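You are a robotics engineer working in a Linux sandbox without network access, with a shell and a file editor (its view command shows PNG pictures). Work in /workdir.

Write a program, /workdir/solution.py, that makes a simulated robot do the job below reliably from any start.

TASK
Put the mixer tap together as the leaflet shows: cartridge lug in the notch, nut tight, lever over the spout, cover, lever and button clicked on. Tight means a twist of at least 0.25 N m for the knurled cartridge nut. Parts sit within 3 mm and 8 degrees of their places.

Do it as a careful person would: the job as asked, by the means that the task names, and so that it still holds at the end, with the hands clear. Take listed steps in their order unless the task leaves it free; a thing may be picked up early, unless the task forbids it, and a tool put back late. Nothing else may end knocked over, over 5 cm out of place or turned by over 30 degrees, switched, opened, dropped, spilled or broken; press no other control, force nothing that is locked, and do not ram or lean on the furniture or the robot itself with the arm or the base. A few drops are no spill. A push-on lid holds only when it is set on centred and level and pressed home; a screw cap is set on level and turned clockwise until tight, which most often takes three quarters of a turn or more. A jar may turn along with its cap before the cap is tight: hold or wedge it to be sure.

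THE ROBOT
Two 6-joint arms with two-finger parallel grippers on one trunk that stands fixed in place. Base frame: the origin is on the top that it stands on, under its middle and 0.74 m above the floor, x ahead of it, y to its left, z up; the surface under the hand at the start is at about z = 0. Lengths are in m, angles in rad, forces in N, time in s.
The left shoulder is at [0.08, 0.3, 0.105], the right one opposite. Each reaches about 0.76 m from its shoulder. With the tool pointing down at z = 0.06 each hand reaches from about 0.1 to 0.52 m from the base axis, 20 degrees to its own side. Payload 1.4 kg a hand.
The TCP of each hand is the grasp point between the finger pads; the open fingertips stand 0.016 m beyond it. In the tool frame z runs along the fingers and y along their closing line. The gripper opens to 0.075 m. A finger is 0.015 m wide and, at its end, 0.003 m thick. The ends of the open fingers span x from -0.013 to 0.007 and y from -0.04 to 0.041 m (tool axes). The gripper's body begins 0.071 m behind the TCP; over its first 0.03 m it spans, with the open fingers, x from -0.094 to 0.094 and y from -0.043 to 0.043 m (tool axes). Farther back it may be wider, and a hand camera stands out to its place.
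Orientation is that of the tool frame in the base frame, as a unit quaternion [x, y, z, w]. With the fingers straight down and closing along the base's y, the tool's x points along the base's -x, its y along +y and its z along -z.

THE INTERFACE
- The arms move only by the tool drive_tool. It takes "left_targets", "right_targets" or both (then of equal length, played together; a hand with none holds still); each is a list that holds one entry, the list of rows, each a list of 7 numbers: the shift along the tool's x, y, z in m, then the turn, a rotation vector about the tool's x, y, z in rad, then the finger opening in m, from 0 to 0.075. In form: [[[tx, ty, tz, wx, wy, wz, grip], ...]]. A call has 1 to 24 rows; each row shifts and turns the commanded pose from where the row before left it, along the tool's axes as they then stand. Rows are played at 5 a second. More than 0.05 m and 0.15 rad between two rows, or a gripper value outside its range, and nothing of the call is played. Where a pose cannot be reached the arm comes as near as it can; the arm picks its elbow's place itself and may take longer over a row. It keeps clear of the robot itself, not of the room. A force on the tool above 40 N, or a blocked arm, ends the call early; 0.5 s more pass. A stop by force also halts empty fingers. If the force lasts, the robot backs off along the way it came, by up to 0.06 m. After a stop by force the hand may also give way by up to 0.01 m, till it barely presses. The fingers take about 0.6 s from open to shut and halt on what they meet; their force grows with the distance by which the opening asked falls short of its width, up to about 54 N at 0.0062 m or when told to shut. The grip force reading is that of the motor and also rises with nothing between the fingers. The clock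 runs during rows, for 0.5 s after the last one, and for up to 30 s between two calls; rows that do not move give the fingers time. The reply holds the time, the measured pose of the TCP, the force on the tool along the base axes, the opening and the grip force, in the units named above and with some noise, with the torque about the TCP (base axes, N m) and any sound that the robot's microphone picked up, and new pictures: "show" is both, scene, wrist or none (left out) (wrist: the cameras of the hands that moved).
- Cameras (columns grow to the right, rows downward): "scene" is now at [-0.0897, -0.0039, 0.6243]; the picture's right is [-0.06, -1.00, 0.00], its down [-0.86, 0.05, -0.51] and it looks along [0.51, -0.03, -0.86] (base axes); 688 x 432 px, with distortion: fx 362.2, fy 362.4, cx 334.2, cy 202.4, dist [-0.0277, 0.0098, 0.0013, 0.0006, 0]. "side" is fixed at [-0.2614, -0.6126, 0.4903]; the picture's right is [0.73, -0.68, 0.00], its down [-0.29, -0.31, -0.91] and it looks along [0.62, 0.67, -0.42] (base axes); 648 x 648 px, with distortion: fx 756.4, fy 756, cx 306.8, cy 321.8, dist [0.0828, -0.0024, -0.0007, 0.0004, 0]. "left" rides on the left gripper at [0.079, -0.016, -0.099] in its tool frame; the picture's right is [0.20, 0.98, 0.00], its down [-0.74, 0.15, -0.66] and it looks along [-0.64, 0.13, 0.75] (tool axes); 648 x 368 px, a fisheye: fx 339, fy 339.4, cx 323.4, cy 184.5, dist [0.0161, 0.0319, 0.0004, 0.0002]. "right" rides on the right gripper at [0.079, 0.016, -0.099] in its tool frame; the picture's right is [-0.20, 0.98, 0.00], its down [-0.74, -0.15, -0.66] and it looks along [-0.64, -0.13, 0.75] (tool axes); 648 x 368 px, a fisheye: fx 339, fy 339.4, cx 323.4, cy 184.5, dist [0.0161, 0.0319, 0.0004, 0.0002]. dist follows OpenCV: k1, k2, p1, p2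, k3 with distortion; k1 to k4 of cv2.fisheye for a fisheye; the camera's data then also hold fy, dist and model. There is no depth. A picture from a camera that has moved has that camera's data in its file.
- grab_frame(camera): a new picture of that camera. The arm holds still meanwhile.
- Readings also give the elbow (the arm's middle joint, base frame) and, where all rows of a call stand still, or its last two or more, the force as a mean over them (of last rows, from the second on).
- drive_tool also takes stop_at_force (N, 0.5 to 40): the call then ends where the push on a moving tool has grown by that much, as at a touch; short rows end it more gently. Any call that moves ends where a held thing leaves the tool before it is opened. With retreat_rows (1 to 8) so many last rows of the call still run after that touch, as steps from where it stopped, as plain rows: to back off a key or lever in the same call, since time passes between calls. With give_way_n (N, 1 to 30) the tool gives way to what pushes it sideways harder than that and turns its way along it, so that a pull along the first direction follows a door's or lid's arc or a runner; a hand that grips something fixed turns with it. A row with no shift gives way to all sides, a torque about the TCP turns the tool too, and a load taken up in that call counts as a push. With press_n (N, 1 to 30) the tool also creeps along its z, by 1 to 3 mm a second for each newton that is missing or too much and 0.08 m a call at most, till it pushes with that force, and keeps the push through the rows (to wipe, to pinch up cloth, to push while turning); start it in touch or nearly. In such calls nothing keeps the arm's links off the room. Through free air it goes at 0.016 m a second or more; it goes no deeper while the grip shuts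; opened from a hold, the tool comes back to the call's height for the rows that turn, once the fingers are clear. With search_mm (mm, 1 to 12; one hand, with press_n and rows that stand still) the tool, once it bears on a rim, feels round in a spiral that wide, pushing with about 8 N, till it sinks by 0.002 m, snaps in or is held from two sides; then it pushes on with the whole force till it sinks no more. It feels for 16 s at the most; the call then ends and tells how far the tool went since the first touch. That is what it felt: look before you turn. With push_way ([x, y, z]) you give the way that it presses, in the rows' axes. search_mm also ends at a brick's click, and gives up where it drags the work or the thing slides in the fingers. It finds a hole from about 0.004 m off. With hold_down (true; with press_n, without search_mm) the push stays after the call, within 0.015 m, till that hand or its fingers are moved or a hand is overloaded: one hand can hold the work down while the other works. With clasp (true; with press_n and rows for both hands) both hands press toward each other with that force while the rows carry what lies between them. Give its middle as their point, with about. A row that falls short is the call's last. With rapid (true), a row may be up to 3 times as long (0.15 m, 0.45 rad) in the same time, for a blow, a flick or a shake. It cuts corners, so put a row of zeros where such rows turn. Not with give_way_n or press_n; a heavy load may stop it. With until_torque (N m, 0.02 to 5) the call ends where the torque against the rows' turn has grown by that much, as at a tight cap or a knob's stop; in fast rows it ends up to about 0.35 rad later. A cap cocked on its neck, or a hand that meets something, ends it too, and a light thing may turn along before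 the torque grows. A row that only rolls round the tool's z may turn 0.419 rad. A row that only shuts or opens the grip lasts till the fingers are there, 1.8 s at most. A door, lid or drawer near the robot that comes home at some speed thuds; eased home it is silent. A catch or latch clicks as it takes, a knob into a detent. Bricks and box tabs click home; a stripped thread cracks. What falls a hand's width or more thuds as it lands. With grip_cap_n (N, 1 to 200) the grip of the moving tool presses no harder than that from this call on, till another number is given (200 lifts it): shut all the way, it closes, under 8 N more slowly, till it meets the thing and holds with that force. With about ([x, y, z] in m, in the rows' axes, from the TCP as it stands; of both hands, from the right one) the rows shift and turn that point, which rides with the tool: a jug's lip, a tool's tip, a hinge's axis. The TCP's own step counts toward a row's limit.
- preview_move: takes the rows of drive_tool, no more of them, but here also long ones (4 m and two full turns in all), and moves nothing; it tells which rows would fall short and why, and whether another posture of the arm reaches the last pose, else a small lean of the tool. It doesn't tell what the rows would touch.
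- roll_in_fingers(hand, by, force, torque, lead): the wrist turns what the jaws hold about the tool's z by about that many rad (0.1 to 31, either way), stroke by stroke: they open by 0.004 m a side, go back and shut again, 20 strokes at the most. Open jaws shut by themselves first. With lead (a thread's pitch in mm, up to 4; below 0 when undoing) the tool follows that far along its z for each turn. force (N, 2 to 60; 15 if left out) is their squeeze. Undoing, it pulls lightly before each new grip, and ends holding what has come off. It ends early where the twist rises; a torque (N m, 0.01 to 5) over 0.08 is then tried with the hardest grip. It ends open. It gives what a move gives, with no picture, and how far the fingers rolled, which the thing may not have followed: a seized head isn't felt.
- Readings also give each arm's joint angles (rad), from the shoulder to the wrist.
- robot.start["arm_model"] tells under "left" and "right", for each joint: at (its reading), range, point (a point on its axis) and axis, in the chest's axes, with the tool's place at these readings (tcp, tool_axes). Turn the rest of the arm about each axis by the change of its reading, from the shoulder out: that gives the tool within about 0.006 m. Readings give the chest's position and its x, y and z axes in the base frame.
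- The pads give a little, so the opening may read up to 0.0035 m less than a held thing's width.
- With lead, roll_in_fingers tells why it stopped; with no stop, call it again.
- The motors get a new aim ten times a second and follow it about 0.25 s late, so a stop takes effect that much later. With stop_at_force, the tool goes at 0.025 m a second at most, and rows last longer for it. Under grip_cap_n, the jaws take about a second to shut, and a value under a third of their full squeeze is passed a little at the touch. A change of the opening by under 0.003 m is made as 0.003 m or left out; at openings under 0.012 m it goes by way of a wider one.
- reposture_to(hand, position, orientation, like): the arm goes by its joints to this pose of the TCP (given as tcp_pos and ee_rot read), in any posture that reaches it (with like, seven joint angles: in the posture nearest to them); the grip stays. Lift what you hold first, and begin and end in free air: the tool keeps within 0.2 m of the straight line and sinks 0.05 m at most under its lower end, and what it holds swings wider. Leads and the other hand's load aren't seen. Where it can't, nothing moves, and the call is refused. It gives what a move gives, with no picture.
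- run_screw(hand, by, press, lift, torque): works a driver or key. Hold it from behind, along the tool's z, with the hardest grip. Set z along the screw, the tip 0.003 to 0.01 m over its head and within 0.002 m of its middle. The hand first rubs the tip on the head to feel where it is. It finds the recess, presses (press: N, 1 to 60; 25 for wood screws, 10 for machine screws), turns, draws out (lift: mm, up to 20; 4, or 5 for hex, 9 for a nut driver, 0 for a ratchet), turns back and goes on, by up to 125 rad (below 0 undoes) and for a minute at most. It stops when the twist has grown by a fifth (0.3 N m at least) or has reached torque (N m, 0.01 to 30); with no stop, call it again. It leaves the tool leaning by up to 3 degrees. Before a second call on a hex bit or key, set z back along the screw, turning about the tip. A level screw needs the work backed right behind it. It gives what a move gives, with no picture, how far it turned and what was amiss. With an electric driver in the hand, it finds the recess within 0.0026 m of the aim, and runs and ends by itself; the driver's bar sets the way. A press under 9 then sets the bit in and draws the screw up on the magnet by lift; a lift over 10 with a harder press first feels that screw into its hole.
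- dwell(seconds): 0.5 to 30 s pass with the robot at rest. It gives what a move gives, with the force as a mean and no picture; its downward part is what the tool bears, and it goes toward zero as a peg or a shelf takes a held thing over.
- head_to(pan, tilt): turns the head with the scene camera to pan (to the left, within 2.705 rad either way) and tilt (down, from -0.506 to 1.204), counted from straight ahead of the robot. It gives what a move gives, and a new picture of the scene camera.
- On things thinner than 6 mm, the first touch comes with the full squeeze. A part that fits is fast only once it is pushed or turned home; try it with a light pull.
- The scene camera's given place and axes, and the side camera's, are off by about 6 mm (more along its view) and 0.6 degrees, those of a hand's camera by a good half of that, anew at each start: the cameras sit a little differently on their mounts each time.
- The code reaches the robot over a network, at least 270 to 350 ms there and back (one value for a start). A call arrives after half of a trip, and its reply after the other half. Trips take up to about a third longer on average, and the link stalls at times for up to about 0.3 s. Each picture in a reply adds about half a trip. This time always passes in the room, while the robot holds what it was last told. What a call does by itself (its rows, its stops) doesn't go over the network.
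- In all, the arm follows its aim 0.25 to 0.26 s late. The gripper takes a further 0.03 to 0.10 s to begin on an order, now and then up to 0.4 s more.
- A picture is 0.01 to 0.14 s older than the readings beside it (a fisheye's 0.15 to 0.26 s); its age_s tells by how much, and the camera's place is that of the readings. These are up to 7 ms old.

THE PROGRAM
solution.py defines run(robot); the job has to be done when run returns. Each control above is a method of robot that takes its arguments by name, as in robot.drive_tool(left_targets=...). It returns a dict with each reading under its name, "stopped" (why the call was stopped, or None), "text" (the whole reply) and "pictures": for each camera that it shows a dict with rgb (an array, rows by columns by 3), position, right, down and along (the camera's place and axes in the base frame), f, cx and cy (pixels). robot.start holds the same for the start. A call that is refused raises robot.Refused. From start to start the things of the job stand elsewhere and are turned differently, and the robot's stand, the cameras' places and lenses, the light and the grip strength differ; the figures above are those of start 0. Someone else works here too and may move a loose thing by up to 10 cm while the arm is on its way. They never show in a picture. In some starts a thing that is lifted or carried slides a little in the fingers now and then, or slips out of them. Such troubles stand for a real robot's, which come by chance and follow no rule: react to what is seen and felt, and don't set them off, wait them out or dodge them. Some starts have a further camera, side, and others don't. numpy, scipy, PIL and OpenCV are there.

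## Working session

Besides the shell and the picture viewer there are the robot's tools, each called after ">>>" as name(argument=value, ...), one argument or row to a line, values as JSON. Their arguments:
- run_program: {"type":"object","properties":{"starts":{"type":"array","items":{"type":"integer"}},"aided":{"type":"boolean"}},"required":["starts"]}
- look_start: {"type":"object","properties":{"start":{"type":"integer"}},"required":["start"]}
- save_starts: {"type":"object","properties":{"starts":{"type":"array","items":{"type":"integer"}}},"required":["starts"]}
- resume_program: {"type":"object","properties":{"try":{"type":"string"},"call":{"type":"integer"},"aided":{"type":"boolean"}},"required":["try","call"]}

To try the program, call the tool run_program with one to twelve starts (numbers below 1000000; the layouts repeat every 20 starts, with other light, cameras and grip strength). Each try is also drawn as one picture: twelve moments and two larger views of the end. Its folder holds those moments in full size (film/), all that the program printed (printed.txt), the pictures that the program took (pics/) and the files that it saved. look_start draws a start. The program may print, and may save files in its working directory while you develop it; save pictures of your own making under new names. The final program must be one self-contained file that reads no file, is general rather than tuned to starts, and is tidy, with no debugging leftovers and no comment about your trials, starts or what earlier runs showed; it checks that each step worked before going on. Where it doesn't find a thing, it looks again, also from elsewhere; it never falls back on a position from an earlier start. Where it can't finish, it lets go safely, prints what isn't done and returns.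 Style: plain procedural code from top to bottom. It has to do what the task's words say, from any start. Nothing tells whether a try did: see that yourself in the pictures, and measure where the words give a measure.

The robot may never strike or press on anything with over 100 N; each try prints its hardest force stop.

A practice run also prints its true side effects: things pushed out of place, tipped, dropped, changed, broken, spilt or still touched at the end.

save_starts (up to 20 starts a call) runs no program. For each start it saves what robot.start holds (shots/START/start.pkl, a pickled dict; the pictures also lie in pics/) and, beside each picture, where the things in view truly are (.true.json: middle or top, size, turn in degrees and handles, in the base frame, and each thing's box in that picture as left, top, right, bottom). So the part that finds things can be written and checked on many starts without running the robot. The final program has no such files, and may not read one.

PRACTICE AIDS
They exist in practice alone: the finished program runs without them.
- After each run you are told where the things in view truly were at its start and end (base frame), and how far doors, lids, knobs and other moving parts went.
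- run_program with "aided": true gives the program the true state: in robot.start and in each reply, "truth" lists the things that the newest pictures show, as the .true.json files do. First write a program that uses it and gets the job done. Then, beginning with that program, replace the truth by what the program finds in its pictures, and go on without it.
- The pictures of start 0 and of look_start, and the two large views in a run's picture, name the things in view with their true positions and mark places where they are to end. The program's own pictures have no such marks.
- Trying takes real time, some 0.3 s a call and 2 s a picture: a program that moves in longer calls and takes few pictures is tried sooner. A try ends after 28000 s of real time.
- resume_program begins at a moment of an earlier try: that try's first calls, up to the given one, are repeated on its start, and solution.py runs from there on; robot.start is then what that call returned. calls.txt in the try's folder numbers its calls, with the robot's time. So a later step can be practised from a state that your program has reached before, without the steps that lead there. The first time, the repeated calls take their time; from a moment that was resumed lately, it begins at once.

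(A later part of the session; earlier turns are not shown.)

```bash
cd /workdir; ls; ls src dev runs; wc -l src/*.py
```

```text
build.sh
dev
pics
runs
shots
solution.py
src
start0
dev:
ba.pkl
ba.py
e1.py
e2.py
e3.py
env.py
fing.py
geo.json
geo.py
kerr.py
kerr2.py
kin.py
lib0.py
lib1.py
mont.py
plot.py
replay.py
sheet.py
t.py
vis0.py

runs:
002_start1
003_start0
004_start0
005_start0
006_start0
007_start0
008_start0
009_start2
010_start2
011_start2
012_start2
013_start2
014_start2
015_start2
016_start12
016_start2
016_start27
016_start36
016_start5
016_start8

src:
a_frames.py
b_shapes.py
c_filter.py
d_vision.py
dbg.py
e_motion.py
f_plan.py
x1.py
x2.py
x3.py
x4.py
x5.py
x6.py
x7.py
x8.py
xlib.py
  140 src/a_frames.py
  145 src/b_shapes.py
  126 src/c_filter.py
  182 src/d_vision.py
   58 src/dbg.py
  202 src/e_motion.py
   94 src/f_plan.py
   30 src/x1.py
    8 src/x2.py
   12 src/x3.py
   11 src/x4.py
   19 src/x5.py
    6 src/x6.py
   16 src/x7.py
   18 src/x8.py
   70 src/xlib.py
 1137 total
```

```bash
cd /workdir/src; cat a_frames.py b_shapes.py c_filter.py
```

```text
"""Puts the mixer tap together: seal, cartridge, nut, cover, lever, button and waste rod.

Edge models of the things are fitted to the pictures, and a Kalman filter keeps the poses of the things,
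the cameras and the hands in agreement. Poses are 4 x 4 frames in metres; shapes are written in millimetres.
"""
import cv2
import numpy as np
from scipy.spatial import ConvexHull
from scipy.spatial.transform import Rotation

MM = 0.001
DEG = np.pi / 180
HANDS = ("left", "right")
RANDOM = np.random.default_rng(0)
NOW = {}  # the robot, its newest reply, and each hand's joint readings and commanded pose


class Trouble(Exception):
    """A step did not work out."""


# ---------------------------------------------------------------- frames

def shift(x=0.0, y=0.0, z=0.0):
    T = np.eye(4)
    T[:3, 3] = x, y, z
    return T


def turn(axis, angle):
    i, j = (axis + 1) % 3, (axis + 2) % 3
    T = np.eye(4)
    T[i, i] = T[j, j] = np.cos(angle)
    T[j, i] = np.sin(angle)
    T[i, j] = -T[j, i]
    return T


def nudge(d):
    """The frame of a shift d[:3] and a rotation vector d[3:]."""
    T = shift(*d[:3])
    T[:3, :3] = Rotation.from_rotvec(np.array(d[3:], float)).as_matrix()
    return T


def twist(T):
    return np.r_[T[:3, 3], Rotation.from_matrix(T[:3, :3]).as_rotvec()]


def inv(T):
    out = np.eye(4)
    out[:3, :3] = T[:3, :3].T
    out[:3, 3] = -T[:3, 3] @ T[:3, :3]
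    return out


def put(T, points):
    return points @ T[:3, :3].T + T[:3, 3]


def adjoint(T):
    """Carries a small motion from the axes of T to the axes that T is given in."""
    A = np.zeros((6, 6))
    A[:3, :3] = A[3:, 3:] = T[:3, :3]
    A[:3, 3:] = np.cross(T[:3, 3], T[:3, :3].T).T
    return A


def heading(T):
    return np.arctan2(T[1, 0], T[0, 0])


def tilt(T):
    return np.arccos(min(T[2, 2], 1.0))


def wrap(angle):
    return (angle + np.pi) % (2 * np.pi) - np.pi


def upright(x, y, z, yaw=0.0):
    return shift(x, y, z) @ turn(2, yaw)


def between(A, B, part):
    return A @ nudge(twist(inv(A) @ B) * part)


# ---------------------------------------------------------------- arms

SHOULDER = {"left": np.array([0.06, 0.3, 0.105]), "right": np.array([0.06, -0.3, 0.105])}
JOINTS = (((0, 0, 0), 2, 0), ((0.02, 0, 0), 1, 0), ((0, 0, 0.264), 1, -90), ((0.245, 0, 0.06), 1, -90),
          ((0, 0, -0.0741), 0, 0), ((0, 0, 0), 2, 0))  # place on the link before, axis, angle at a reading of 0
DOWN = turn(1, np.pi)
TOOL = DOWN @ shift(0.0439, 0, 0.1663)
LOWEST = np.array([-2.5, -1.536, 0.035, -1.536, -1.536, -2.059])
HIGHEST = np.array([2.5, 2.059, 3.054, 1.536, 1.536, 2.059])


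def links(hand, q):
    """The frames of the six links and of the tool."""
    T, out = shift(*SHOULDER[hand]), []
    for (place, axis, zero), angle in zip(JOINTS, q):
        T = T @ shift(*place) @ turn(axis, angle + zero * DEG)
        out.append(T)
    return out + [T @ TOOL]


def tool_at(hand, q):
    return links(hand, q)[6]


def jacobian(hand, q):
    """The motion of the tool for each joint, in the base's axes and about its origin."""
    frames = links(hand, q)
    axes = np.array([T[:3, joint[1]] for T, joint in zip(frames, JOINTS)])
    return np.vstack([np.cross([T[:3, 3] for T in frames[:6]], axes).T, axes.T])


def joints_for(hand, T):
    """The joint angles of a tool pose, elbow up; NaN where it is out of reach."""
    wrist = T @ inv(TOOL)
    x, y, z = wrist[:3, 3] - SHOULDER[hand]
    swing = np.arctan2(y, x)
    R = turn(2, -swing) @ wrist
    pitch = np.arctan2(R[0, 2], R[2, 2])
    u, v = np.hypot(x, y) - 0.02 + 0.0741 * np.sin(pitch), z + 0.0741 * np.cos(pitch)
    span, upper, fore = np.hypot(u, v), 0.264, np.hypot(0.245, 0.06)
    if not 0.05 < span < upper + fore:
        return np.full(6, np.nan)
    shoulder = np.arctan2(u, v) - np.arccos((upper ** 2 + span ** 2 - fore ** 2) / (2 * upper * span))
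    elbow = np.arccos((span ** 2 - upper ** 2 - fore ** 2) / (2 * upper * fore)) + np.arctan2(0.06, 0.245)
    return np.array([swing, shoulder, elbow, pitch + np.pi - shoulder - elbow,
                     -np.arcsin(np.clip(R[1, 2], -1, 1)), np.arctan2(R[1, 0], R[1, 1])])


def joint_room(q):
    return -1.0 if np.isnan(q[0]) else min((q - LOWEST).min(), (HIGHEST - q).min())


# ---------------------------------------------------------------- shapes
# An edge point is a row: place, tangent, outward normal, facing (1: counts only on the near side, -1: only on
# the far side) and tint (the colour in which the inside exceeds the outside).

PLAIN, DARK, GREEN, GREY = (0, 0, 0), (-0.2, -0.2, -0.2), (-1, 1, 0), (-0.7, 0, 0.7)


def edge_rows(points, tangent, outward, facing, tint):
    rest = [np.broadcast_to(part, (len(points), np.shape(part)[-1])) for part in (tangent, outward, [facing], tint)]
    return np.hstack([points * MM] + rest)


def ring(radius, z, facing=0, tint=PLAIN, x=0.0, arc=(0, 360)):
    count = max(int((8 + 1.3 * radius) * (arc[1] - arc[0]) / 360), 3)
    a = (arc[0] + (arc[1] - arc[0]) * (np.arange(count) + 0.5) / count) * DEG
    outward = np.c_[np.cos(a), np.sin(a), 0 * a]
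    return edge_rows(outward * radius + [x, 0, z], np.c_[-np.sin(a), np.cos(a), 0 * a], outward, facing, tint)


def bar(a, b, outward=(0, 0, 0), facing=0, tint=PLAIN, spacing=4.0):
    a, b = np.array(a, float), np.array(b, float)
    length = np.linalg.norm(b - a)
    count = max(int(length / spacing), 2)
    return edge_rows(a + np.outer((np.arange(count) + 0.5) / count, b - a), (b - a) / length, outward, facing, tint)


def oblong(x0, x1, y, z, cut, facing, tint=PLAIN, spacing=8.0):
    return np.vstack([bar((x0 + cut, s * y, z), (x1 - cut, s * y, z), (0, s, 0), facing, tint, spacing) for s in (-1, 1)]
                     + [bar((x, cut - y, z), (x, y - cut, z), (s, 0, 0), facing, tint, spacing)
                        for s, x in ((-1, x0), (1, x1))])


def block(corners):
    return np.unique(ConvexHull(np.array(corners, float) * MM).equations.round(7), axis=0)


def box(x0, x1, y, z0, z1):
    return block([(x, s * y, z) for x in (x0, x1) for s in (-1, 1) for z in (z0, z1)])


def shape(edges=(), walls=(), tubes=(), blocks=()):
    """Walls (x, radius, z0, z1) give outlines; tubes (x, inner, outer, z0, z1) and blocks hide things and are solid."""
    return {"edges": np.vstack([np.zeros((0, 13)), *edges]), "walls": walls, "tubes": np.array(tubes) * MM,
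            "blocks": blocks}


def finger_shape(opening):
    edges, blocks = [], []
    for s in (-1, 1):
        outer = [(x, s * (opening / MM / 2 + y), z) for x, y, z in ((6.6, 2.2, 14), (7, 6.8, -12.9), (7.3, 21.7, -49.7))]
        inner = [(x, s * (opening / MM / 2 + y), z) for x, y, z in ((-4.8, -0.5, 13), (-16.6, -0.5, 0), (-55.4, 2.1, -43))]
        edges += [bar(outer[0], outer[1], (0, s, 0), 0, DARK, 2.2), bar(outer[1], outer[2], (0, s, 0), 0, DARK, 2.4)]
        if opening > 0.045:
            edges += [bar(inner[1], inner[2], (0, -s, 0), 1, DARK), bar(inner[0], inner[1], (0, -s, 0), 1, DARK)]
        levels = [[(x, s * (opening / MM / 2 + y), z) for x in (far, 8) for y in (-1, thick)]
                  for far, thick, z in ((-6, 3.5, 15.5), (-19, 6, 0), (-31, 8, -13), (-64, 24, -50), (-64, 24, -75))]
        blocks += [block(levels[0] + levels[1] + levels[2]), block(levels[2] + levels[3] + levels[4])]
    return shape(edges, blocks=blocks + [box(-94, 20, 50, -190, -68)])


TRAY = shape([oblong(-138.6, 138.6, 92.7, 11, 18, -1, GREEN), oblong(-138.6, 138.6, 93.6, 0, 18, 1, GREEN)],
             blocks=[box(-139, 139, 94, 0, 5)])
TRAY_FLOOR = 5 * MM
SHAPES = {
    "left tray": TRAY,
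    "right tray": TRAY,
    "tap": shape(
        [oblong(-64.7, 74.3, 79.5, 20.6, 4, -1, GREY), oblong(-64.7, 74.3, 79.5, 0, 4, 1, GREY),
         oblong(-64.7, 74.3, 79.5, 20.6, 4, 1), ring(18.9, 112, arc=(-160, 160)), ring(21, 112, arc=(-160, 160)),
         ring(28.6, 100, -1), ring(28.6, 99.7, 1), ring(27, 28.5), ring(5.1, 72, x=-44), ring(6.5, 72, -1, x=-44),
         bar((110.6, -10, 83), (110.6, 10, 83))] + [bar((30, s * 14.2, 74.2), (107, s * 14.2, 83)) for s in (-1, 1)],
        [(0, 21, 102, 111), (0, 24.9, 28, 92), (-44, 6.5, 40, 72)],
        [(0, 18.9, 21, 90, 112), (0, 18.9, 28.6, 96, 100), (0, 18.9, 24.9, 0, 100), (-44, 5, 6.5, 20, 72)],
        [box(-64.7, 74.3, 79.5, 0, 20.6), box(-44, -20, 3, 45, 70),
         block([(x, s * 14.2, z - d) for x, z in ((20, 74), (111, 83)) for s in (-1, 1) for d in (0, 22)])]),
    "seal": shape([ring(16.8, 12, -1), ring(6.5, 12), ring(16.8, 0, 1)], [(0, 16.8, 2, 10)], [(0, 6.5, 16.8, 0, 12)]),
    "cartridge": shape(
        [ring(17.6, 0, 1), ring(17.6, 11.5, 1), ring(17.6, 26.7), ring(12.2, 41.1), oblong(-4.2, 4.2, 4.2, 58, 1, -1),
         oblong(-4.2, 4.2, 4.2, 41.1, 1, 1), bar((-20.3, -2, 9.4), (-20.3, 2, 9.4)), bar((-17.6, -2, 23.7), (-17.6, 2, 23.7))]
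        + [bar((a * 4.2, b * 4.2, 43), (a * 4.2, b * 4.2, 56), spacing=3) for a in (-1, 1) for b in (-1, 1)]
        + [bar((-20.3, b * 3.3, 10.5), (-20.3, b * 3.3, 22.5), spacing=3) for b in (-1, 1)],
        [(0, 17.6, 2, 26), (0, 12.2, 29, 41)], [(0, 0, 17.6, 0, 26.7), (0, 0, 12.2, 0, 41.1)],
        [box(-4.2, 4.2, 4.2, 40, 58), box(-20.3, 0, 3.3, 9.4, 23.7)]),
    "nut": shape([ring(24.9, 23.7, -1), ring(12.6, 24.2), ring(25, 0, 1)], [(0, 25, 2, 21)], [(0, 12.6, 25, 0, 24)]),
    "cover": shape([ring(28.6, 0, 1), ring(28.6, 28.7), ring(26.2, 33.3), ring(13.3, 37)], [(0, 28.6, 2, 26)],
                   [(0, 13.3, 28.6, 0, 28.7), (0, 13.3, 26.2, 0, 33.3), (0, 13.3, 15, 0, 37)]),
    "lever": shape(
        [ring(21, 0, 1), ring(21, 21.7, arc=(35, 325)), ring(18, 24.7), ring(3.9, 31), bar((85.7, -7, 21.3), (85.7, 7, 21.3))]
        + [bar((22, s * 9.7, 21.3), (81, s * 9.7, 21.3)) for s in (-1, 1)]
        + [bar((22, s * 9.7, 16.2), (81, s * 9.7, 16.2), (0, s, 0), 1) for s in (-1, 1)],
        [(0, 21, 2, 19), (0, 3.9, 26, 30)], [(0, 0, 21, 0, 21.7), (0, 0, 18, 0, 24.7), (0, 0, 3.9, 0, 31)],
        [box(0, 85.7, 9.7, 16.2, 21.3)]),
    "button": shape([ring(9.3, 0, 1), ring(9.3, 9.6), ring(7.8, 11), ring(4.1, 11)], [(0, 9.3, 1, 8)],
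                    [(0, 0, 9.3, 0, 9.6), (0, 0, 7.8, 0, 11)]),
    "rod": shape([ring(4.9, 96), ring(6.7, 79.8, 1)], [(0, 2.4, 1, 78), (0, 6.7, 81, 93)],
                 [(0, 0, 6.7, 79.8, 96), (0, 0, 2.4, 0, 90)]),
    "rod stand": shape([ring(7.2, 34.4), ring(7.2, 0, 1)], [(0, 7.2, 2, 33)], [(0, 0, 7.2, 0, 34.4)]),
}
PARTS = ("seal", "cartridge", "nut", "cover", "lever", "button", "rod")


def outline(model, eye):
    """The edge points that can show from a viewpoint in the shape's axes."""
    rows = [model["edges"]]
    for x, radius, z0, z1 in model["walls"]:
        dx, dy = eye[0] / MM - x, eye[1] / MM
        for s in (-1, 1):
            a = np.arctan2(dy, dx) + s * np.arccos(radius / max(np.hypot(dx, dy), radius))
            out = np.array([np.cos(a), np.sin(a), 0])
            rows.append(bar(out * radius + [x, 0, z0], out * radius + [x, 0, z1], out, spacing=3.0))
    rows = np.vstack(rows)
    return rows[rows[:, 9] * np.sum(rows[:, 6:9] * (eye - rows[:, :3]), 1) >= 0]


def hidden(model, points, eye, skin=0.6 * MM):
    """Which points the shape hides from the eye, all in the shape's axes."""
    way = eye - points + 1e-12
    out = np.zeros(len(points), bool)
    for x, inner, outer, z0, z1 in model["tubes"]:
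        low, high = np.sort((np.array([[z0 + skin], [z1 - skin]]) - points[:, 2]) / way[:, 2], 0)
        flat, speed = points[:, :2] - [x, 0], np.sum(way[:, :2] ** 2, 1)
        nearest = -np.sum(flat * way[:, :2], 1) / speed
        miss = np.sum(flat ** 2, 1) - speed * nearest ** 2
        half = np.sqrt(np.maximum((outer - skin) ** 2 - miss, 0) / speed)
        enter, leave = np.maximum(np.maximum(low, nearest - half), 0), np.minimum(np.minimum(high, nearest + half), 1)
        bore = np.sqrt(np.maximum((inner + skin) ** 2 - miss, 0) / speed) if inner else -1
        out |= (leave > enter) & ((enter < nearest - bore) | (leave > nearest + bore))
    for planes in model["blocks"]:
        speed = way @ planes[:, :3].T
        cross = -(points @ planes[:, :3].T + planes[:, 3] + skin) / speed
        out |= np.where(speed > 0, cross, 1).min(1).clip(max=1) > np.where(speed < 0, cross, 0).max(1).clip(min=0)
    return out


def distance(model, points):
    """About how far the points, in the shape's axes, lie outside it."""
    out = np.full(len(points), 1.0)
    for x, _, outer, z0, z1 in model["tubes"]:
        side, end = np.hypot(points[:, 0] - x, points[:, 1]) - outer, np.maximum(z0 - points[:, 2], points[:, 2] - z1)
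        out = np.minimum(out, np.hypot(side.clip(min=0), end.clip(min=0)) + np.maximum(side, end).clip(max=0))
    for planes in model["blocks"]:
        out = np.minimum(out, (points @ planes[:, :3].T + planes[:, 3]).max(1))
    return out


# ---------------------------------------------------------------- what is believed about the poses
# Each frame hangs on a parent (None: the table) and has six slots in one covariance. A hand's slots are joint
# errors: a fixed zero error, and a play that changes as the arm moves.

FRAMES = [hand + kind for hand in HANDS for kind in ("", " zero", " camera", " fingers")] + ["scene camera", *SHAPES]
SLOTS = {name: slice(6 * i, 6 * i + 6) for i, name in enumerate(FRAMES)}
COVARIANCE = np.zeros((6 * len(FRAMES), 6 * len(FRAMES)))
PARENT, LOCAL = {}, {}
JOINT_ERROR = {hand + kind: np.zeros(6) for hand in HANDS for kind in ("", " zero")}
PLAY = np.full(6, 0.3 * DEG)


def spread(across, up, lean, yaw):
    """A covariance from standard deviations in millimetres and degrees."""
    return np.diag(np.array([across * MM, across * MM, up * MM, lean * DEG, lean * DEG, yaw * DEG]) ** 2)


def joint_error(hand):
    return JOINT_ERROR[hand] + JOINT_ERROR[hand + " zero"]


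def true_joints(hand):
    return NOW[hand + " joints"] + joint_error(hand)


def pose(name):
    if name is None:
        return np.eye(4)
    return tool_at(name, true_joints(name)) if name in HANDS else pose(PARENT[name]) @ LOCAL[name]


def relative(name, other):
    return inv(pose(other)) @ pose(name)


def leverage(name):
    """How the errors in all slots move a frame, in the base's axes."""
    G = np.zeros((6, len(COVARIANCE)))
    while name is not None and name not in HANDS:
        G[:, SLOTS[name]] = adjoint(pose(name))
        name = PARENT[name]
    if name is not None:
        G[:, SLOTS[name]] = G[:, SLOTS[name + " zero"]] = jacobian(name, true_joints(name))
    return G


def relative_leverage(name, other):
    return adjoint(inv(pose(name))) @ (leverage(name) - leverage(other))


def doubt(name, other):
    """The covariance of a frame's pose against another's, in its own axes."""
    G = relative_leverage(name, other)
    return G @ COVARIANCE @ G.T


def believe(name, parent, local, covariance):
    """Starts the belief about a frame afresh."""
    PARENT[name], LOCAL[name] = parent, local
    COVARIANCE[SLOTS[name]] = COVARIANCE[:, SLOTS[name]] = 0
    loosen(name, covariance)


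def loosen(name, covariance):
    COVARIANCE[SLOTS[name], SLOTS[name]] += covariance


def rehang(name, parent):
    """Hangs a frame on another parent, just where it is."""
    change = np.eye(len(COVARIANCE))
    change[SLOTS[name]] = relative_leverage(name, parent)
    COVARIANCE[:] = change @ COVARIANCE @ change.T
    PARENT[name], LOCAL[name] = parent, relative(name, parent)


def learn(G, prior, found, information):
    """Takes in that a pose with this leverage and prior covariance was found this far from the belief."""
    gain = np.linalg.solve(prior, G @ COVARIANCE).T
    step = gain @ found
    COVARIANCE[:] -= gain @ (prior - np.linalg.inv(np.linalg.inv(prior) + information)) @ gain.T
    COVARIANCE[:] = (COVARIANCE + COVARIANCE.T) / 2
    for name in LOCAL:
        LOCAL[name] = LOCAL[name] @ nudge(step[SLOTS[name]])
    for name in JOINT_ERROR:
        JOINT_ERROR[name] += step[SLOTS[name]]


def take_reply(reply):
    """Notes the readings of a reply; the farther an arm has gone, the less is known of its play."""
    NOW["reply"] = reply
    for hand, side in zip(HANDS, (-1, 1)):
        a = reply[hand + "_joint angles"]
        q = np.array([side * a[0], a[1], a[3], a[4], side * (np.pi / 2 - a[5]), -side * a[6]])
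        read = shift(*reply[hand + "_tcp_pos"])
        q += np.linalg.lstsq(np.vstack([(adjoint(inv(read)) @ jacobian(hand, q))[:3], 0.3 * np.eye(6)]),
                             np.r_[read[:3, 3] - tool_at(hand, q)[:3, 3], np.zeros(6)], rcond=None)[0]
        moved = np.abs(q - NOW.get(hand + " joints", q))
        keep = np.exp(-moved.max() / 0.6 - 0.15 * np.minimum(moved / (0.4 * DEG), 1))
        JOINT_ERROR[hand] *= keep
        COVARIANCE[SLOTS[hand]] *= keep[:, None]
        COVARIANCE[:, SLOTS[hand]] *= keep
        loosen(hand, np.diag((1 - keep ** 2) * PLAY ** 2))
        NOW[hand + " joints"], NOW[hand + " opening"] = q, reply[hand + "_gripper_width"]
        SHAPES[hand + " fingers"] = finger_shape(NOW[hand + " opening"])


def camera_frame(picture):
    u, _, v = np.linalg.svd(np.c_[picture["right"], picture["down"], picture["along"]])
    T = shift(*picture["position"])
    T[:3, :3] = u @ v
    return T


def begin(robot):
    NOW["robot"] = robot
    take_reply(robot.start)
    pictures = robot.start["pictures"]
    believe("scene camera", None, camera_frame(pictures["scene"]), spread(5, 8, 0.6, 0.6))
    for hand in HANDS:
        loosen(hand, np.diag(PLAY ** 2))
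        loosen(hand + " zero", np.eye(6) * (1.5 * DEG) ** 2)
        believe(hand + " camera", hand, inv(pose(hand)) @ camera_frame(pictures[hand]), spread(3.5, 3.5, 0.35, 0.35))
        believe(hand + " fingers", hand, np.eye(4), spread(0, 0, 0, 0))
        NOW[hand + " aim"], NOW[hand + " grip"] = pose(hand), NOW[hand + " opening"]
```

```bash
cd /workdir/src; cat d_vision.py e_motion.py
```

```text
# ---------------------------------------------------------------- fitting the shapes to pictures

FOUND = 0.55  # the share of its edges that a thing has to show


def project(picture, points):
    """Pixels of points given in the camera's axes."""
    k = picture["dist"]
    x, y, z = np.moveaxis(points, -1, 0)
    r = np.hypot(x, y) + 1e-9
    if picture["model"] == "fisheye":
        t = np.minimum(np.arctan2(r, z), 1.6)
        t2 = t * t
        scale = t * (1 + t2 * (k[0] + t2 * (k[1] + t2 * (k[2] + t2 * k[3])))) / r
        u, v = x * scale, y * scale
    else:
        x, y = x / np.maximum(z, r / 2), y / np.maximum(z, r / 2)
        r2 = x * x + y * y
        scale = 1 + r2 * (k[0] + r2 * (k[1] + r2 * k[4]))
        u = x * scale + 2 * k[2] * x * y + k[3] * (r2 + 2 * x * x)
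        v = y * scale + 2 * k[3] * x * y + k[2] * (r2 + 2 * y * y)
    return np.stack([u * picture["f"] + picture["cx"], v * picture["fy"] + picture["cy"]], -1)


def inside(picture, pixels, border=4):
    height, width = picture["rgb"].shape[:2]
    return np.all((pixels > border) & (pixels < [width - 1 - border, height - 1 - border]), -1)


def colours(picture, pixels, blur):
    if blur not in picture:
        picture[blur] = cv2.GaussianBlur(picture["rgb"].astype(np.float32), (0, 0), blur)
    return cv2.remap(picture[blur], pixels.astype(np.float32), None, cv2.INTER_LINEAR, borderMode=cv2.BORDER_REPLICATE)


def unhidden(camera, name, points):
    """Which of these points, in the base frame, no other thing and no arm hides from the camera."""
    eye = pose(camera)[:3, 3]
    clear = np.ones(len(points), bool)
    for other in SHAPES:
        if other in LOCAL and other != name and "tray" not in other:
            T = inv(pose(other))
            clear &= ~hidden(SHAPES[other], put(T, points), put(T, eye), -0.5 * MM)
    for hand in HANDS:
        if camera != hand + " camera":
            balls = arm_balls(hand, true_joints(hand), 0)[:ARM_BALLS]
            way, to = eye - points, balls[:, None, :3] - points
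            along = (np.sum(to * way, 2) / np.sum(way * way, 1)).clip(0, 1)
            clear &= np.all(np.linalg.norm(to - along[..., None] * way, axis=2) > balls[:, 3:], 0)
    return clear


def visible_edges(picture, camera, name, seen):
    """The edge points of a shape that show if it has the pose `seen` in the camera's axes."""
    eye = inv(seen)[:3, 3]
    rows = outline(SHAPES[name], eye)
    rows = rows[inside(picture, project(picture, put(seen, rows[:, :3])))]
    if "fingers" not in name:
        rows = rows[~hidden(SHAPES[name], rows[:, :3], eye)]
    return rows[unhidden(camera, name, put(pose(camera) @ seen, rows[:, :3]))]


def edge_pixels(picture, views, d):
    """For views (pose, edge points) moved by d: the pixels, their outward normals, how they move with d, and tints."""
    out = []
    for i, (seen, rows) in enumerate(views):
        seen = seen @ nudge(d[6 * i:6 * i + 6])
        pixels = project(picture, put(seen, rows[:, :3]))
        step = np.stack([project(picture, put(seen, rows[:, :3] + 1e-5 * e)) - pixels for e in np.eye(3)], 2) / 1e-5
        normals = np.einsum("nij,nj->ni", step, rows[:, 3:6])[:, ::-1] * [1, -1]
        normals /= np.linalg.norm(normals, axis=1, keepdims=True) + 1e-9
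        normals *= np.where(np.einsum("ni,nij,nj->n", normals, step, rows[:, 6:9]) < 0, -1, 1)[:, None]
        slope = np.zeros((len(rows), 2, len(d)))
        slope[..., 6 * i:6 * i + 6] = np.concatenate([step, np.cross(rows[:, None, :3], step)], 2)
        out.append((pixels, normals, slope, rows[:, 10:]))
    return [np.concatenate(parts) for parts in zip(*out)]


def tint_agrees(inner, outer, tint):
    change = np.sum(np.log((inner + 12) / (outer + 12)) * tint, -1)
    return np.where(tint.any(-1), (change / 0.12).clip(0, 1), 1)


def edge_strength(picture, pixels, normals, tint, width):
    """How well the picture shows an edge at these pixels, give or take the width."""
    inner, outer = (colours(picture, pixels + s * width * normals, width / 2) for s in (-1, 1))
    contrast = np.sum((inner - outer) ** 2, -1) / ((inner + outer).mean(-1) / 2 + 40) ** 2
    return contrast / (contrast + 0.06) * tint_agrees(inner, outer, tint)


def probe(picture, pixels, normals, tint, reach):
    """The edges that the picture shows along each normal: their offsets and their strengths."""
    steps = np.arange(-reach - 3, reach + 3.1, 0.5)
    lines = pixels[:, None] + steps[:, None] * normals[:, None]
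    profile = sum(colours(picture, lines + t * (normals[:, ::-1] * [1, -1])[:, None], 0.7) for t in (-1.2, 0, 1.2)) / 3
    slope = np.linalg.norm(profile[:, 2:] - profile[:, :-2], axis=2)
    a, b, c = slope[:, 4:-6], slope[:, 5:-5], slope[:, 6:-4]
    contrast = (b / (profile[:, 6:-6].mean(2) + 40)) ** 2
    strength = np.where((b > a) & (b >= c), contrast / (contrast + 0.01), 0)
    offsets = steps[6:-6] + 0.25 * np.clip((c - a) / (2 * b - a - c + 1e-6), -1, 1)
    return offsets, strength * tint_agrees(profile[:, 1:-11], profile[:, 11:-1], tint[:, None])


def refine(picture, views, prior, d, widths):
    """Moves views onto the nearest edges. Gives a score, the move, the edges' information and which were found."""
    stiffness = np.linalg.inv(prior)
    pixels, normals, slope, tint = edge_pixels(picture, views, d)
    offsets, strength = probe(picture, pixels, normals, tint, int(2 * widths[0] + 2))
    J, step = np.einsum("ni,nij->nj", normals, slope), np.zeros(len(d))
    for width in np.repeat(widths, 3):
        near = strength * np.exp(-0.5 * ((offsets - (J @ step)[:, None]) / width) ** 2)
        total = near.sum(1) + 1e-12
        weight = total / (total + 0.15) / (2 * width ** 2)
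        information = J.T @ (J * weight[:, None])
        step = np.linalg.solve(information + stiffness, J.T @ (weight * np.sum(near * offsets, 1) / total) - stiffness @ d)
    d = d + step
    return np.log1p(total / 0.15).sum() - 0.7 * d @ stiffness @ d, d, information, total / (total + 0.15)


def likely_moves(picture, views, prior, count=6):
    """Draws moves of the views from their prior and keeps those that best meet the picture's edges."""
    found = edge_pixels(picture, views, np.zeros(len(prior)))
    pixels, normals, slope, tint = (part[::len(part) // 160 + 1] for part in found)
    root = np.linalg.cholesky(prior)
    _, sizes, ways = np.linalg.svd((slope @ root).reshape(-1, len(prior)) / np.sqrt(len(pixels)), full_matrices=False)
    root, sizes = root @ ways[sizes > 0.2].T, sizes[sizes > 0.2]
    slope = (slope @ root).reshape(2 * len(pixels), -1).T
    draws, reach = np.zeros((1, len(sizes))), 1.6 * sizes.max(initial=0)
    while reach > 1.2:
        width = float(np.clip(np.round(reach / 3), 2, 5))
        scatter = np.minimum(reach / sizes, 1.6) * RANDOM.uniform(0.5, 1.2, (1000, 1))
        draws = np.vstack([draws, draws[np.arange(1000) % len(draws)] + RANDOM.normal(0, scatter)])
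        moved = pixels + (draws @ slope).reshape(len(draws), -1, 2)
        score = edge_strength(picture, moved, normals, tint, width).sum(1) - 1.5 * np.linalg.norm(draws, axis=1)
        kept = []
        for i in np.argsort(-score)[:150]:
            if len(kept) < 20 and np.all(np.linalg.norm((draws[kept] - draws[i]) * sizes, axis=1) > width):
                kept.append(i)
        draws, reach = draws[kept], min(reach / 2, 5.0)
    return [np.zeros(len(prior))] + list(draws[:count] @ root.T)


def fit(picture, camera, names):
    """Fits things to a picture together and learns from it. Gives, for those in view, the share of edges found."""
    views = {name: (relative(name, camera), visible_edges(picture, camera, name, relative(name, camera)))
             for name in names if name in LOCAL}
    names = [name for name in views if len(views[name][1]) >= 12]
    if not names:
        return {}
    views = [views[name] for name in names]
    G = np.vstack([relative_leverage(name, camera) for name in names])
    prior = G @ COVARIANCE @ G.T + np.kron(np.eye(len(names)), spread(0.2, 0.2, 0.15, 0.15))
    tries = [refine(picture, views, prior, d, (2.0, 1.3)) for d in likely_moves(picture, views, prior)]
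    d = max(tries, key=lambda result: result[0])[1]
    for widths in ((1.3, 1.0), (0.8,)):
        views = [(seen, visible_edges(picture, camera, name, seen @ nudge(move)))
                 for name, (seen, _), move in zip(names, views, d.reshape(-1, 6))]
        if not any(len(rows) for _, rows in views):
            return {}
        _, d, information, found = refine(picture, views, prior, d, widths)
    found = np.split(found, np.cumsum([len(rows) for _, rows in views]))
    shares = {name: part.sum() / (len(part) + 1) for name, part in zip(names, found)}
    if min(shares.values()) > FOUND:
        learn(G, prior, d, information)
        return shares
    return {**shares, **fit(picture, camera, [name for name in names if shares[name] > min(shares.values())])}


def photograph(camera):
    return NOW["robot"].grab_frame(camera=camera)["pictures"][camera]


def look(camera, *names, picture=None):
    """Takes a picture and fits in it first what stands about, then each of these things."""
    picture = picture or photograph(camera)
    standing = [name for name in ("tap", "left tray", "right tray", *PARTS) if PARENT.get(name) not in HANDS]
    shares = fit(picture, camera + " camera", [name for name in standing if name not in names])
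    for name in names:
        shares[name] = fit(picture, camera + " camera", [name]).get(name, 0.0)
    return shares


# ---------------------------------------------------------------- keeping clear

LINK_BALLS = np.array([[0, 0, 0, -70, 60], [0, 0, 0, 0, 62]] + [[1, 0, 0, z, 46] for z in (60, 110, 160, 210, 264)]
                      + [[2, 20, 0, 45, 48]] + [[2, x, 0, 60, 36] for x in (75, 120, 165, 205)]
                      + [[3, 0, 0, 0, 42], [3, 0, 0, -70, 42], [3, 45, 0, -70, 36], [5, 0, 0, -45, 38],
                         [6, 79, 0, -99, 26]])  # link, place, radius
ARM_BALLS = len(LINK_BALLS)
BODY_BALLS = np.array([[x, y, -90, 26] for x in (-70, -40, -5) for y in (-22, 22)] + [[40, 0, -108, 20]])
FINGER_BALLS = np.array([[1, 1, 11, 5], [-3, 2, 0, 8], [-14, 3, -12, 10], [-2, 3, -16, 10], [-6, 8, -38, 14],
                         [-34, 6, -38, 16], [-6, 11, -60, 16], [-44, 10, -60, 18]])
POLE = np.array([[0.03 - 0.2 * z, 0, z, 0.065 if z < 0.1 else 0.04] for z in np.arange(0.02, 0.62, 0.05)])


def held_by(hand):
    return next((name for name in PARTS if PARENT.get(name) == hand), None)


def load_balls(name):
    """Balls that fill a part, in its own axes."""
    balls = [[0, 0, z, outer] for _, _, outer, z0, z1 in SHAPES[name]["tubes"]
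             for z in np.linspace(min(z0 + outer / 2, z1), max(z1 - outer / 2, z0), 2)]
    return np.array(balls + [[x * MM, 0, 19 * MM, 11 * MM] for x in (35, 55, 76) if name == "lever"])


def arm_balls(hand, q, opening, load=None):
    frames = links(hand, q)
    balls = [np.r_[put(frames[link], np.array(rest[:3]) * MM), rest[3] * MM] for link, *rest in LINK_BALLS.tolist()]
    fingers = FINGER_BALLS * MM + [0, opening / 2, 0, 0]
    own = np.vstack([BODY_BALLS * MM, fingers, fingers * [1, -1, 1, 1]])
    if load:
        carried = load_balls(load[0])
        own = np.vstack([own, np.c_[put(load[1], carried[:, :3]), carried[:, 3]]])
    return np.vstack([balls, np.c_[put(frames[6], own[:, :3]), own[:, 3]]])


def load_of(hand):
    name = held_by(hand)
    return name and (name, LOCAL[name])


def gap(some, others):
    return (np.linalg.norm(some[:, None, :3] - others[:, :3], axis=2) - some[:, 3:] - others[:, 3]).min()


def surroundings(hand, skip=(), alone=False):
    """What an arm has to keep clear of: the things that no hand holds, the camera's pole and the other arm."""
    things = [(SHAPES[name], inv(pose(name))) for name in ("tap", "rod stand", *PARTS)
              if name in LOCAL and name not in skip and PARENT[name] not in HANDS]
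    other = HANDS[hand == "left"]
    balls = arm_balls(other, true_joints(other), NOW[other + " opening"], load_of(other))
    return things, np.vstack([POLE, balls[:2] if alone else balls])


def clearance(hand, q, opening, around, load=None, floor=TRAY_FLOOR):
    """The least room between an arm and everything else. The leaflet leans back behind the trays."""
    if joint_room(q) < 0:
        return -1.0
    balls = arm_balls(hand, q, opening, load)
    moving, radius = balls[2:, :3], balls[2:, 3]
    room = min((moving[:, 2] - radius).min() - floor, gap(balls[2:], around[1]), gap(balls[14:], balls[:6]))
    if "left tray" in LOCAL:
        middle = (LOCAL["left tray"][:3, 3] + LOCAL["right tray"][:3, 3]) / 2
        before = (middle[0] + 0.147 + 0.7 * moving[:, 2] - moving[:, 0]) / np.hypot(1, 0.7)
        beside = np.maximum(np.abs(moving[:, 1] - middle[1]) - 0.215, moving[:, 2] - 0.27)
        room = min(room, (np.maximum(before, beside) - radius).min())
    for model, T in around[0]:
        room = min(room, (distance(model, put(T, moving)) - radius).min())
    return room


def route(hand, goal, room=0.025):
    """Joint waypoints to a goal. Near either end the room may be as small as it is there."""
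    start, around = true_joints(hand), surroundings(hand)
    opening = max(NOW[hand + " opening"], NOW[hand + " grip"])

    def free(q):
        return clearance(hand, q, opening, around, load_of(hand))

    ends = [(q, free(q) - 0.002) for q in (start, goal)]

    def open_way(a, b):
        way = np.linspace(a, b, int(np.abs(a - b).max() / 0.05) + 2)
        return all(free(q) > min(room, *(there + 0.04 * np.abs(q - end).max() for end, there in ends))
                   for q in RANDOM.permutation(way))

    if open_way(start, goal):
        return [goal]
    for size in (0.15, 0.3, 0.5, 0.8):
        lift = [0, -size / 2, -size / 2, 0, 0, 0]
        ways = [[between_joints + lift + RANDOM.normal(0, size / 2, 6) for between_joints in middles]
                for middles in ([(start + goal) / 2], [start], [goal], [start, goal]) for _ in range(30)]
        for way in sorted(ways, key=lambda w: np.linalg.norm(np.diff([start, *w, goal], axis=0), axis=1).sum()):
            if all(map(open_way, [start] + way, way + [goal])):
                return way + [goal]
    raise Trouble(f"the {hand} arm finds no free way")


# ---------------------------------------------------------------- moving
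# The joints stick: they trail their aim by DRAG, and a short kick of the aim beyond BREAKAWAY makes them creep.

DRAG = np.array([0.35, 0.8, 0.8, 0.8, 0.8, 0.9]) * DEG
SAG = np.array([0, 0.25, 0.1, 0, 0, 0]) * DEG
BREAKAWAY = {hand: np.tile(np.array([0.9, 1.75, 1.85, 1.7, 1.8, 1.7]) * DEG, (2, 1)) for hand in HANDS}


def play(hand, aims, grip=None, **options):
    """Leads the arm's aim through these joint readings, at least one row for each."""
    robot, rows = NOW["robot"], []
    NOW[hand + " grip"] = grip = float(NOW[hand + " grip"] if grip is None else grip)
    for q in aims:
        goal = tool_at(hand, np.clip(q, LOWEST, HIGHEST))
        while goal is not NOW[hand + " aim"]:
            d = twist(inv(NOW[hand + " aim"]) @ goal)
            size = max(np.linalg.norm(d[:3]) / 0.048, np.linalg.norm(d[3:]) / 0.145, 1)
            rows.append([*(d / size).tolist(), grip])
            NOW[hand + " aim"] = goal if size == 1 else NOW[hand + " aim"] @ nudge(d / size)
    for first in range(0, len(rows), 24):
        reply = robot.drive_tool(**{hand + "_targets": [rows[first:first + 24]]}, **options)
        take_reply(reply)
        if reply["stopped"] or "out of reach" in reply["text"]:
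            restate_aim(hand)
            raise Trouble(f"the {hand} arm was stopped ({reply['stopped'] or 'out of reach'})")
    return reply


def restate_aim(hand):
    """After a stop the arm's aim is not known, so it is set anew to where the arm is."""
    NOW[hand + " aim"] = T = tool_at(hand, np.clip(NOW[hand + " joints"] - SAG, LOWEST + 0.02, HIGHEST - 0.02))
    try:
        take_reply(NOW["robot"].reposture_to(hand=hand, position=T[:3, 3].tolist(), like=NOW["reply"][hand + "_joint angles"],
                                             orientation=Rotation.from_matrix(T[:3, :3]).as_quat().tolist()))
    except NOW["robot"].Refused:
        pass


def rest(hand):
    """The aim at which the joints stay where they are."""
    return NOW[hand + " joints"] - SAG


def set_grip(hand, opening, **options):
    return play(hand, [joints_for(hand, NOW[hand + " aim"])] * 2, opening, **options)


def follow(hand, path, grip=None, **options):
    """Moves through true joint angles, with the aim so far ahead as the joints drag."""
    path = np.array([true_joints(hand), *path])
    if np.isnan(path).any():
        raise Trouble(f"the {hand} arm cannot reach there")
    lead = DRAG * np.clip(np.diff(path, axis=0) / (0.15 * DEG), -1, 1)
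    aims = path[1:] - joint_error(hand) - SAG
    return play(hand, [*(aims + lead), aims[-1] + lead[-1], aims[-1]], grip, **options)


def travel(hand, goal, grip=None, room=0.025):
    """Goes to true joint angles by a free way."""
    path, a = [], true_joints(hand)
    for b in route(hand, goal, room):
        for count in range(1, 80):
            way = np.linspace(a, b, count + 1)
            steps = np.array([twist(inv(tool_at(hand, p)) @ tool_at(hand, q)) for p, q in zip(way, way[1:])])
            if np.linalg.norm(steps[:, :3], axis=1).max() < 0.036 and np.linalg.norm(steps[:, 3:], axis=1).max() < 0.11:
                break
        path, a = path + list(way[1:]), b
    if len(path) > 1:
        path.insert(-1, 0.3 * path[-2] + 0.7 * path[-1])
    return follow(hand, path, grip)


def glide(hand, goal, step=0.008, grip=None, **options):
    """Moves the tool along a straight line."""
    start = pose(hand)
    d = twist(inv(start) @ goal)
    count = int(max(np.linalg.norm(d[:3]) / step, np.linalg.norm(d[3:]) / 0.06)) + 1
    return follow(hand, [joints_for(hand, between(start, goal, (i + 1) / count)) for i in range(count)], grip, **options)


def kick(hand, wanted):
    """Makes the joints creep by these small angles, and learns how hard each has to be kicked."""
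    before, way = NOW[hand + " joints"], np.sign(wanted) * (np.abs(wanted) > 0.04 * DEG)
    wanted = np.clip(wanted, -0.9 * DEG, 0.9 * DEG)
    entry = (way > 0).astype(int), np.arange(6)
    play(hand, [rest(hand) + way * BREAKAWAY[hand][entry] + np.abs(way) * wanted / 0.65, rest(hand) + wanted])
    short = way * (wanted - NOW[hand + " joints"] + before)
    BREAKAWAY[hand][entry] = np.clip(BREAKAWAY[hand][entry] + np.clip(0.5 * short, -0.15 * DEG, 0.08 * DEG),
                                     1.5 * DRAG, 3.2 * DRAG)


def settle(hand, goal, point=np.eye(4), within=0.5 * MM, rounds=8):
    """Creeps until a frame that rides on the tool has the goal pose, minding its place more than its turn."""
    for _ in range(rounds):
        here = pose(hand) @ point
        scale = np.array([1, 1, 0.7, 0.05, 0.05, 0.05])
        miss = twist(inv(here) @ goal) * scale
        if np.linalg.norm(miss) < within:
            return True
        J = scale[:, None] * (adjoint(inv(here)) @ jacobian(hand, true_joints(hand)))
        cost = np.diag([0.02, 0.02, 0.02, 0.008, 0.008, 0.004]) * min(1, 1.5 * MM / np.linalg.norm(miss))
        kick(hand, np.linalg.solve(J.T @ J + cost ** 2, J.T @ miss))
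    return False
```

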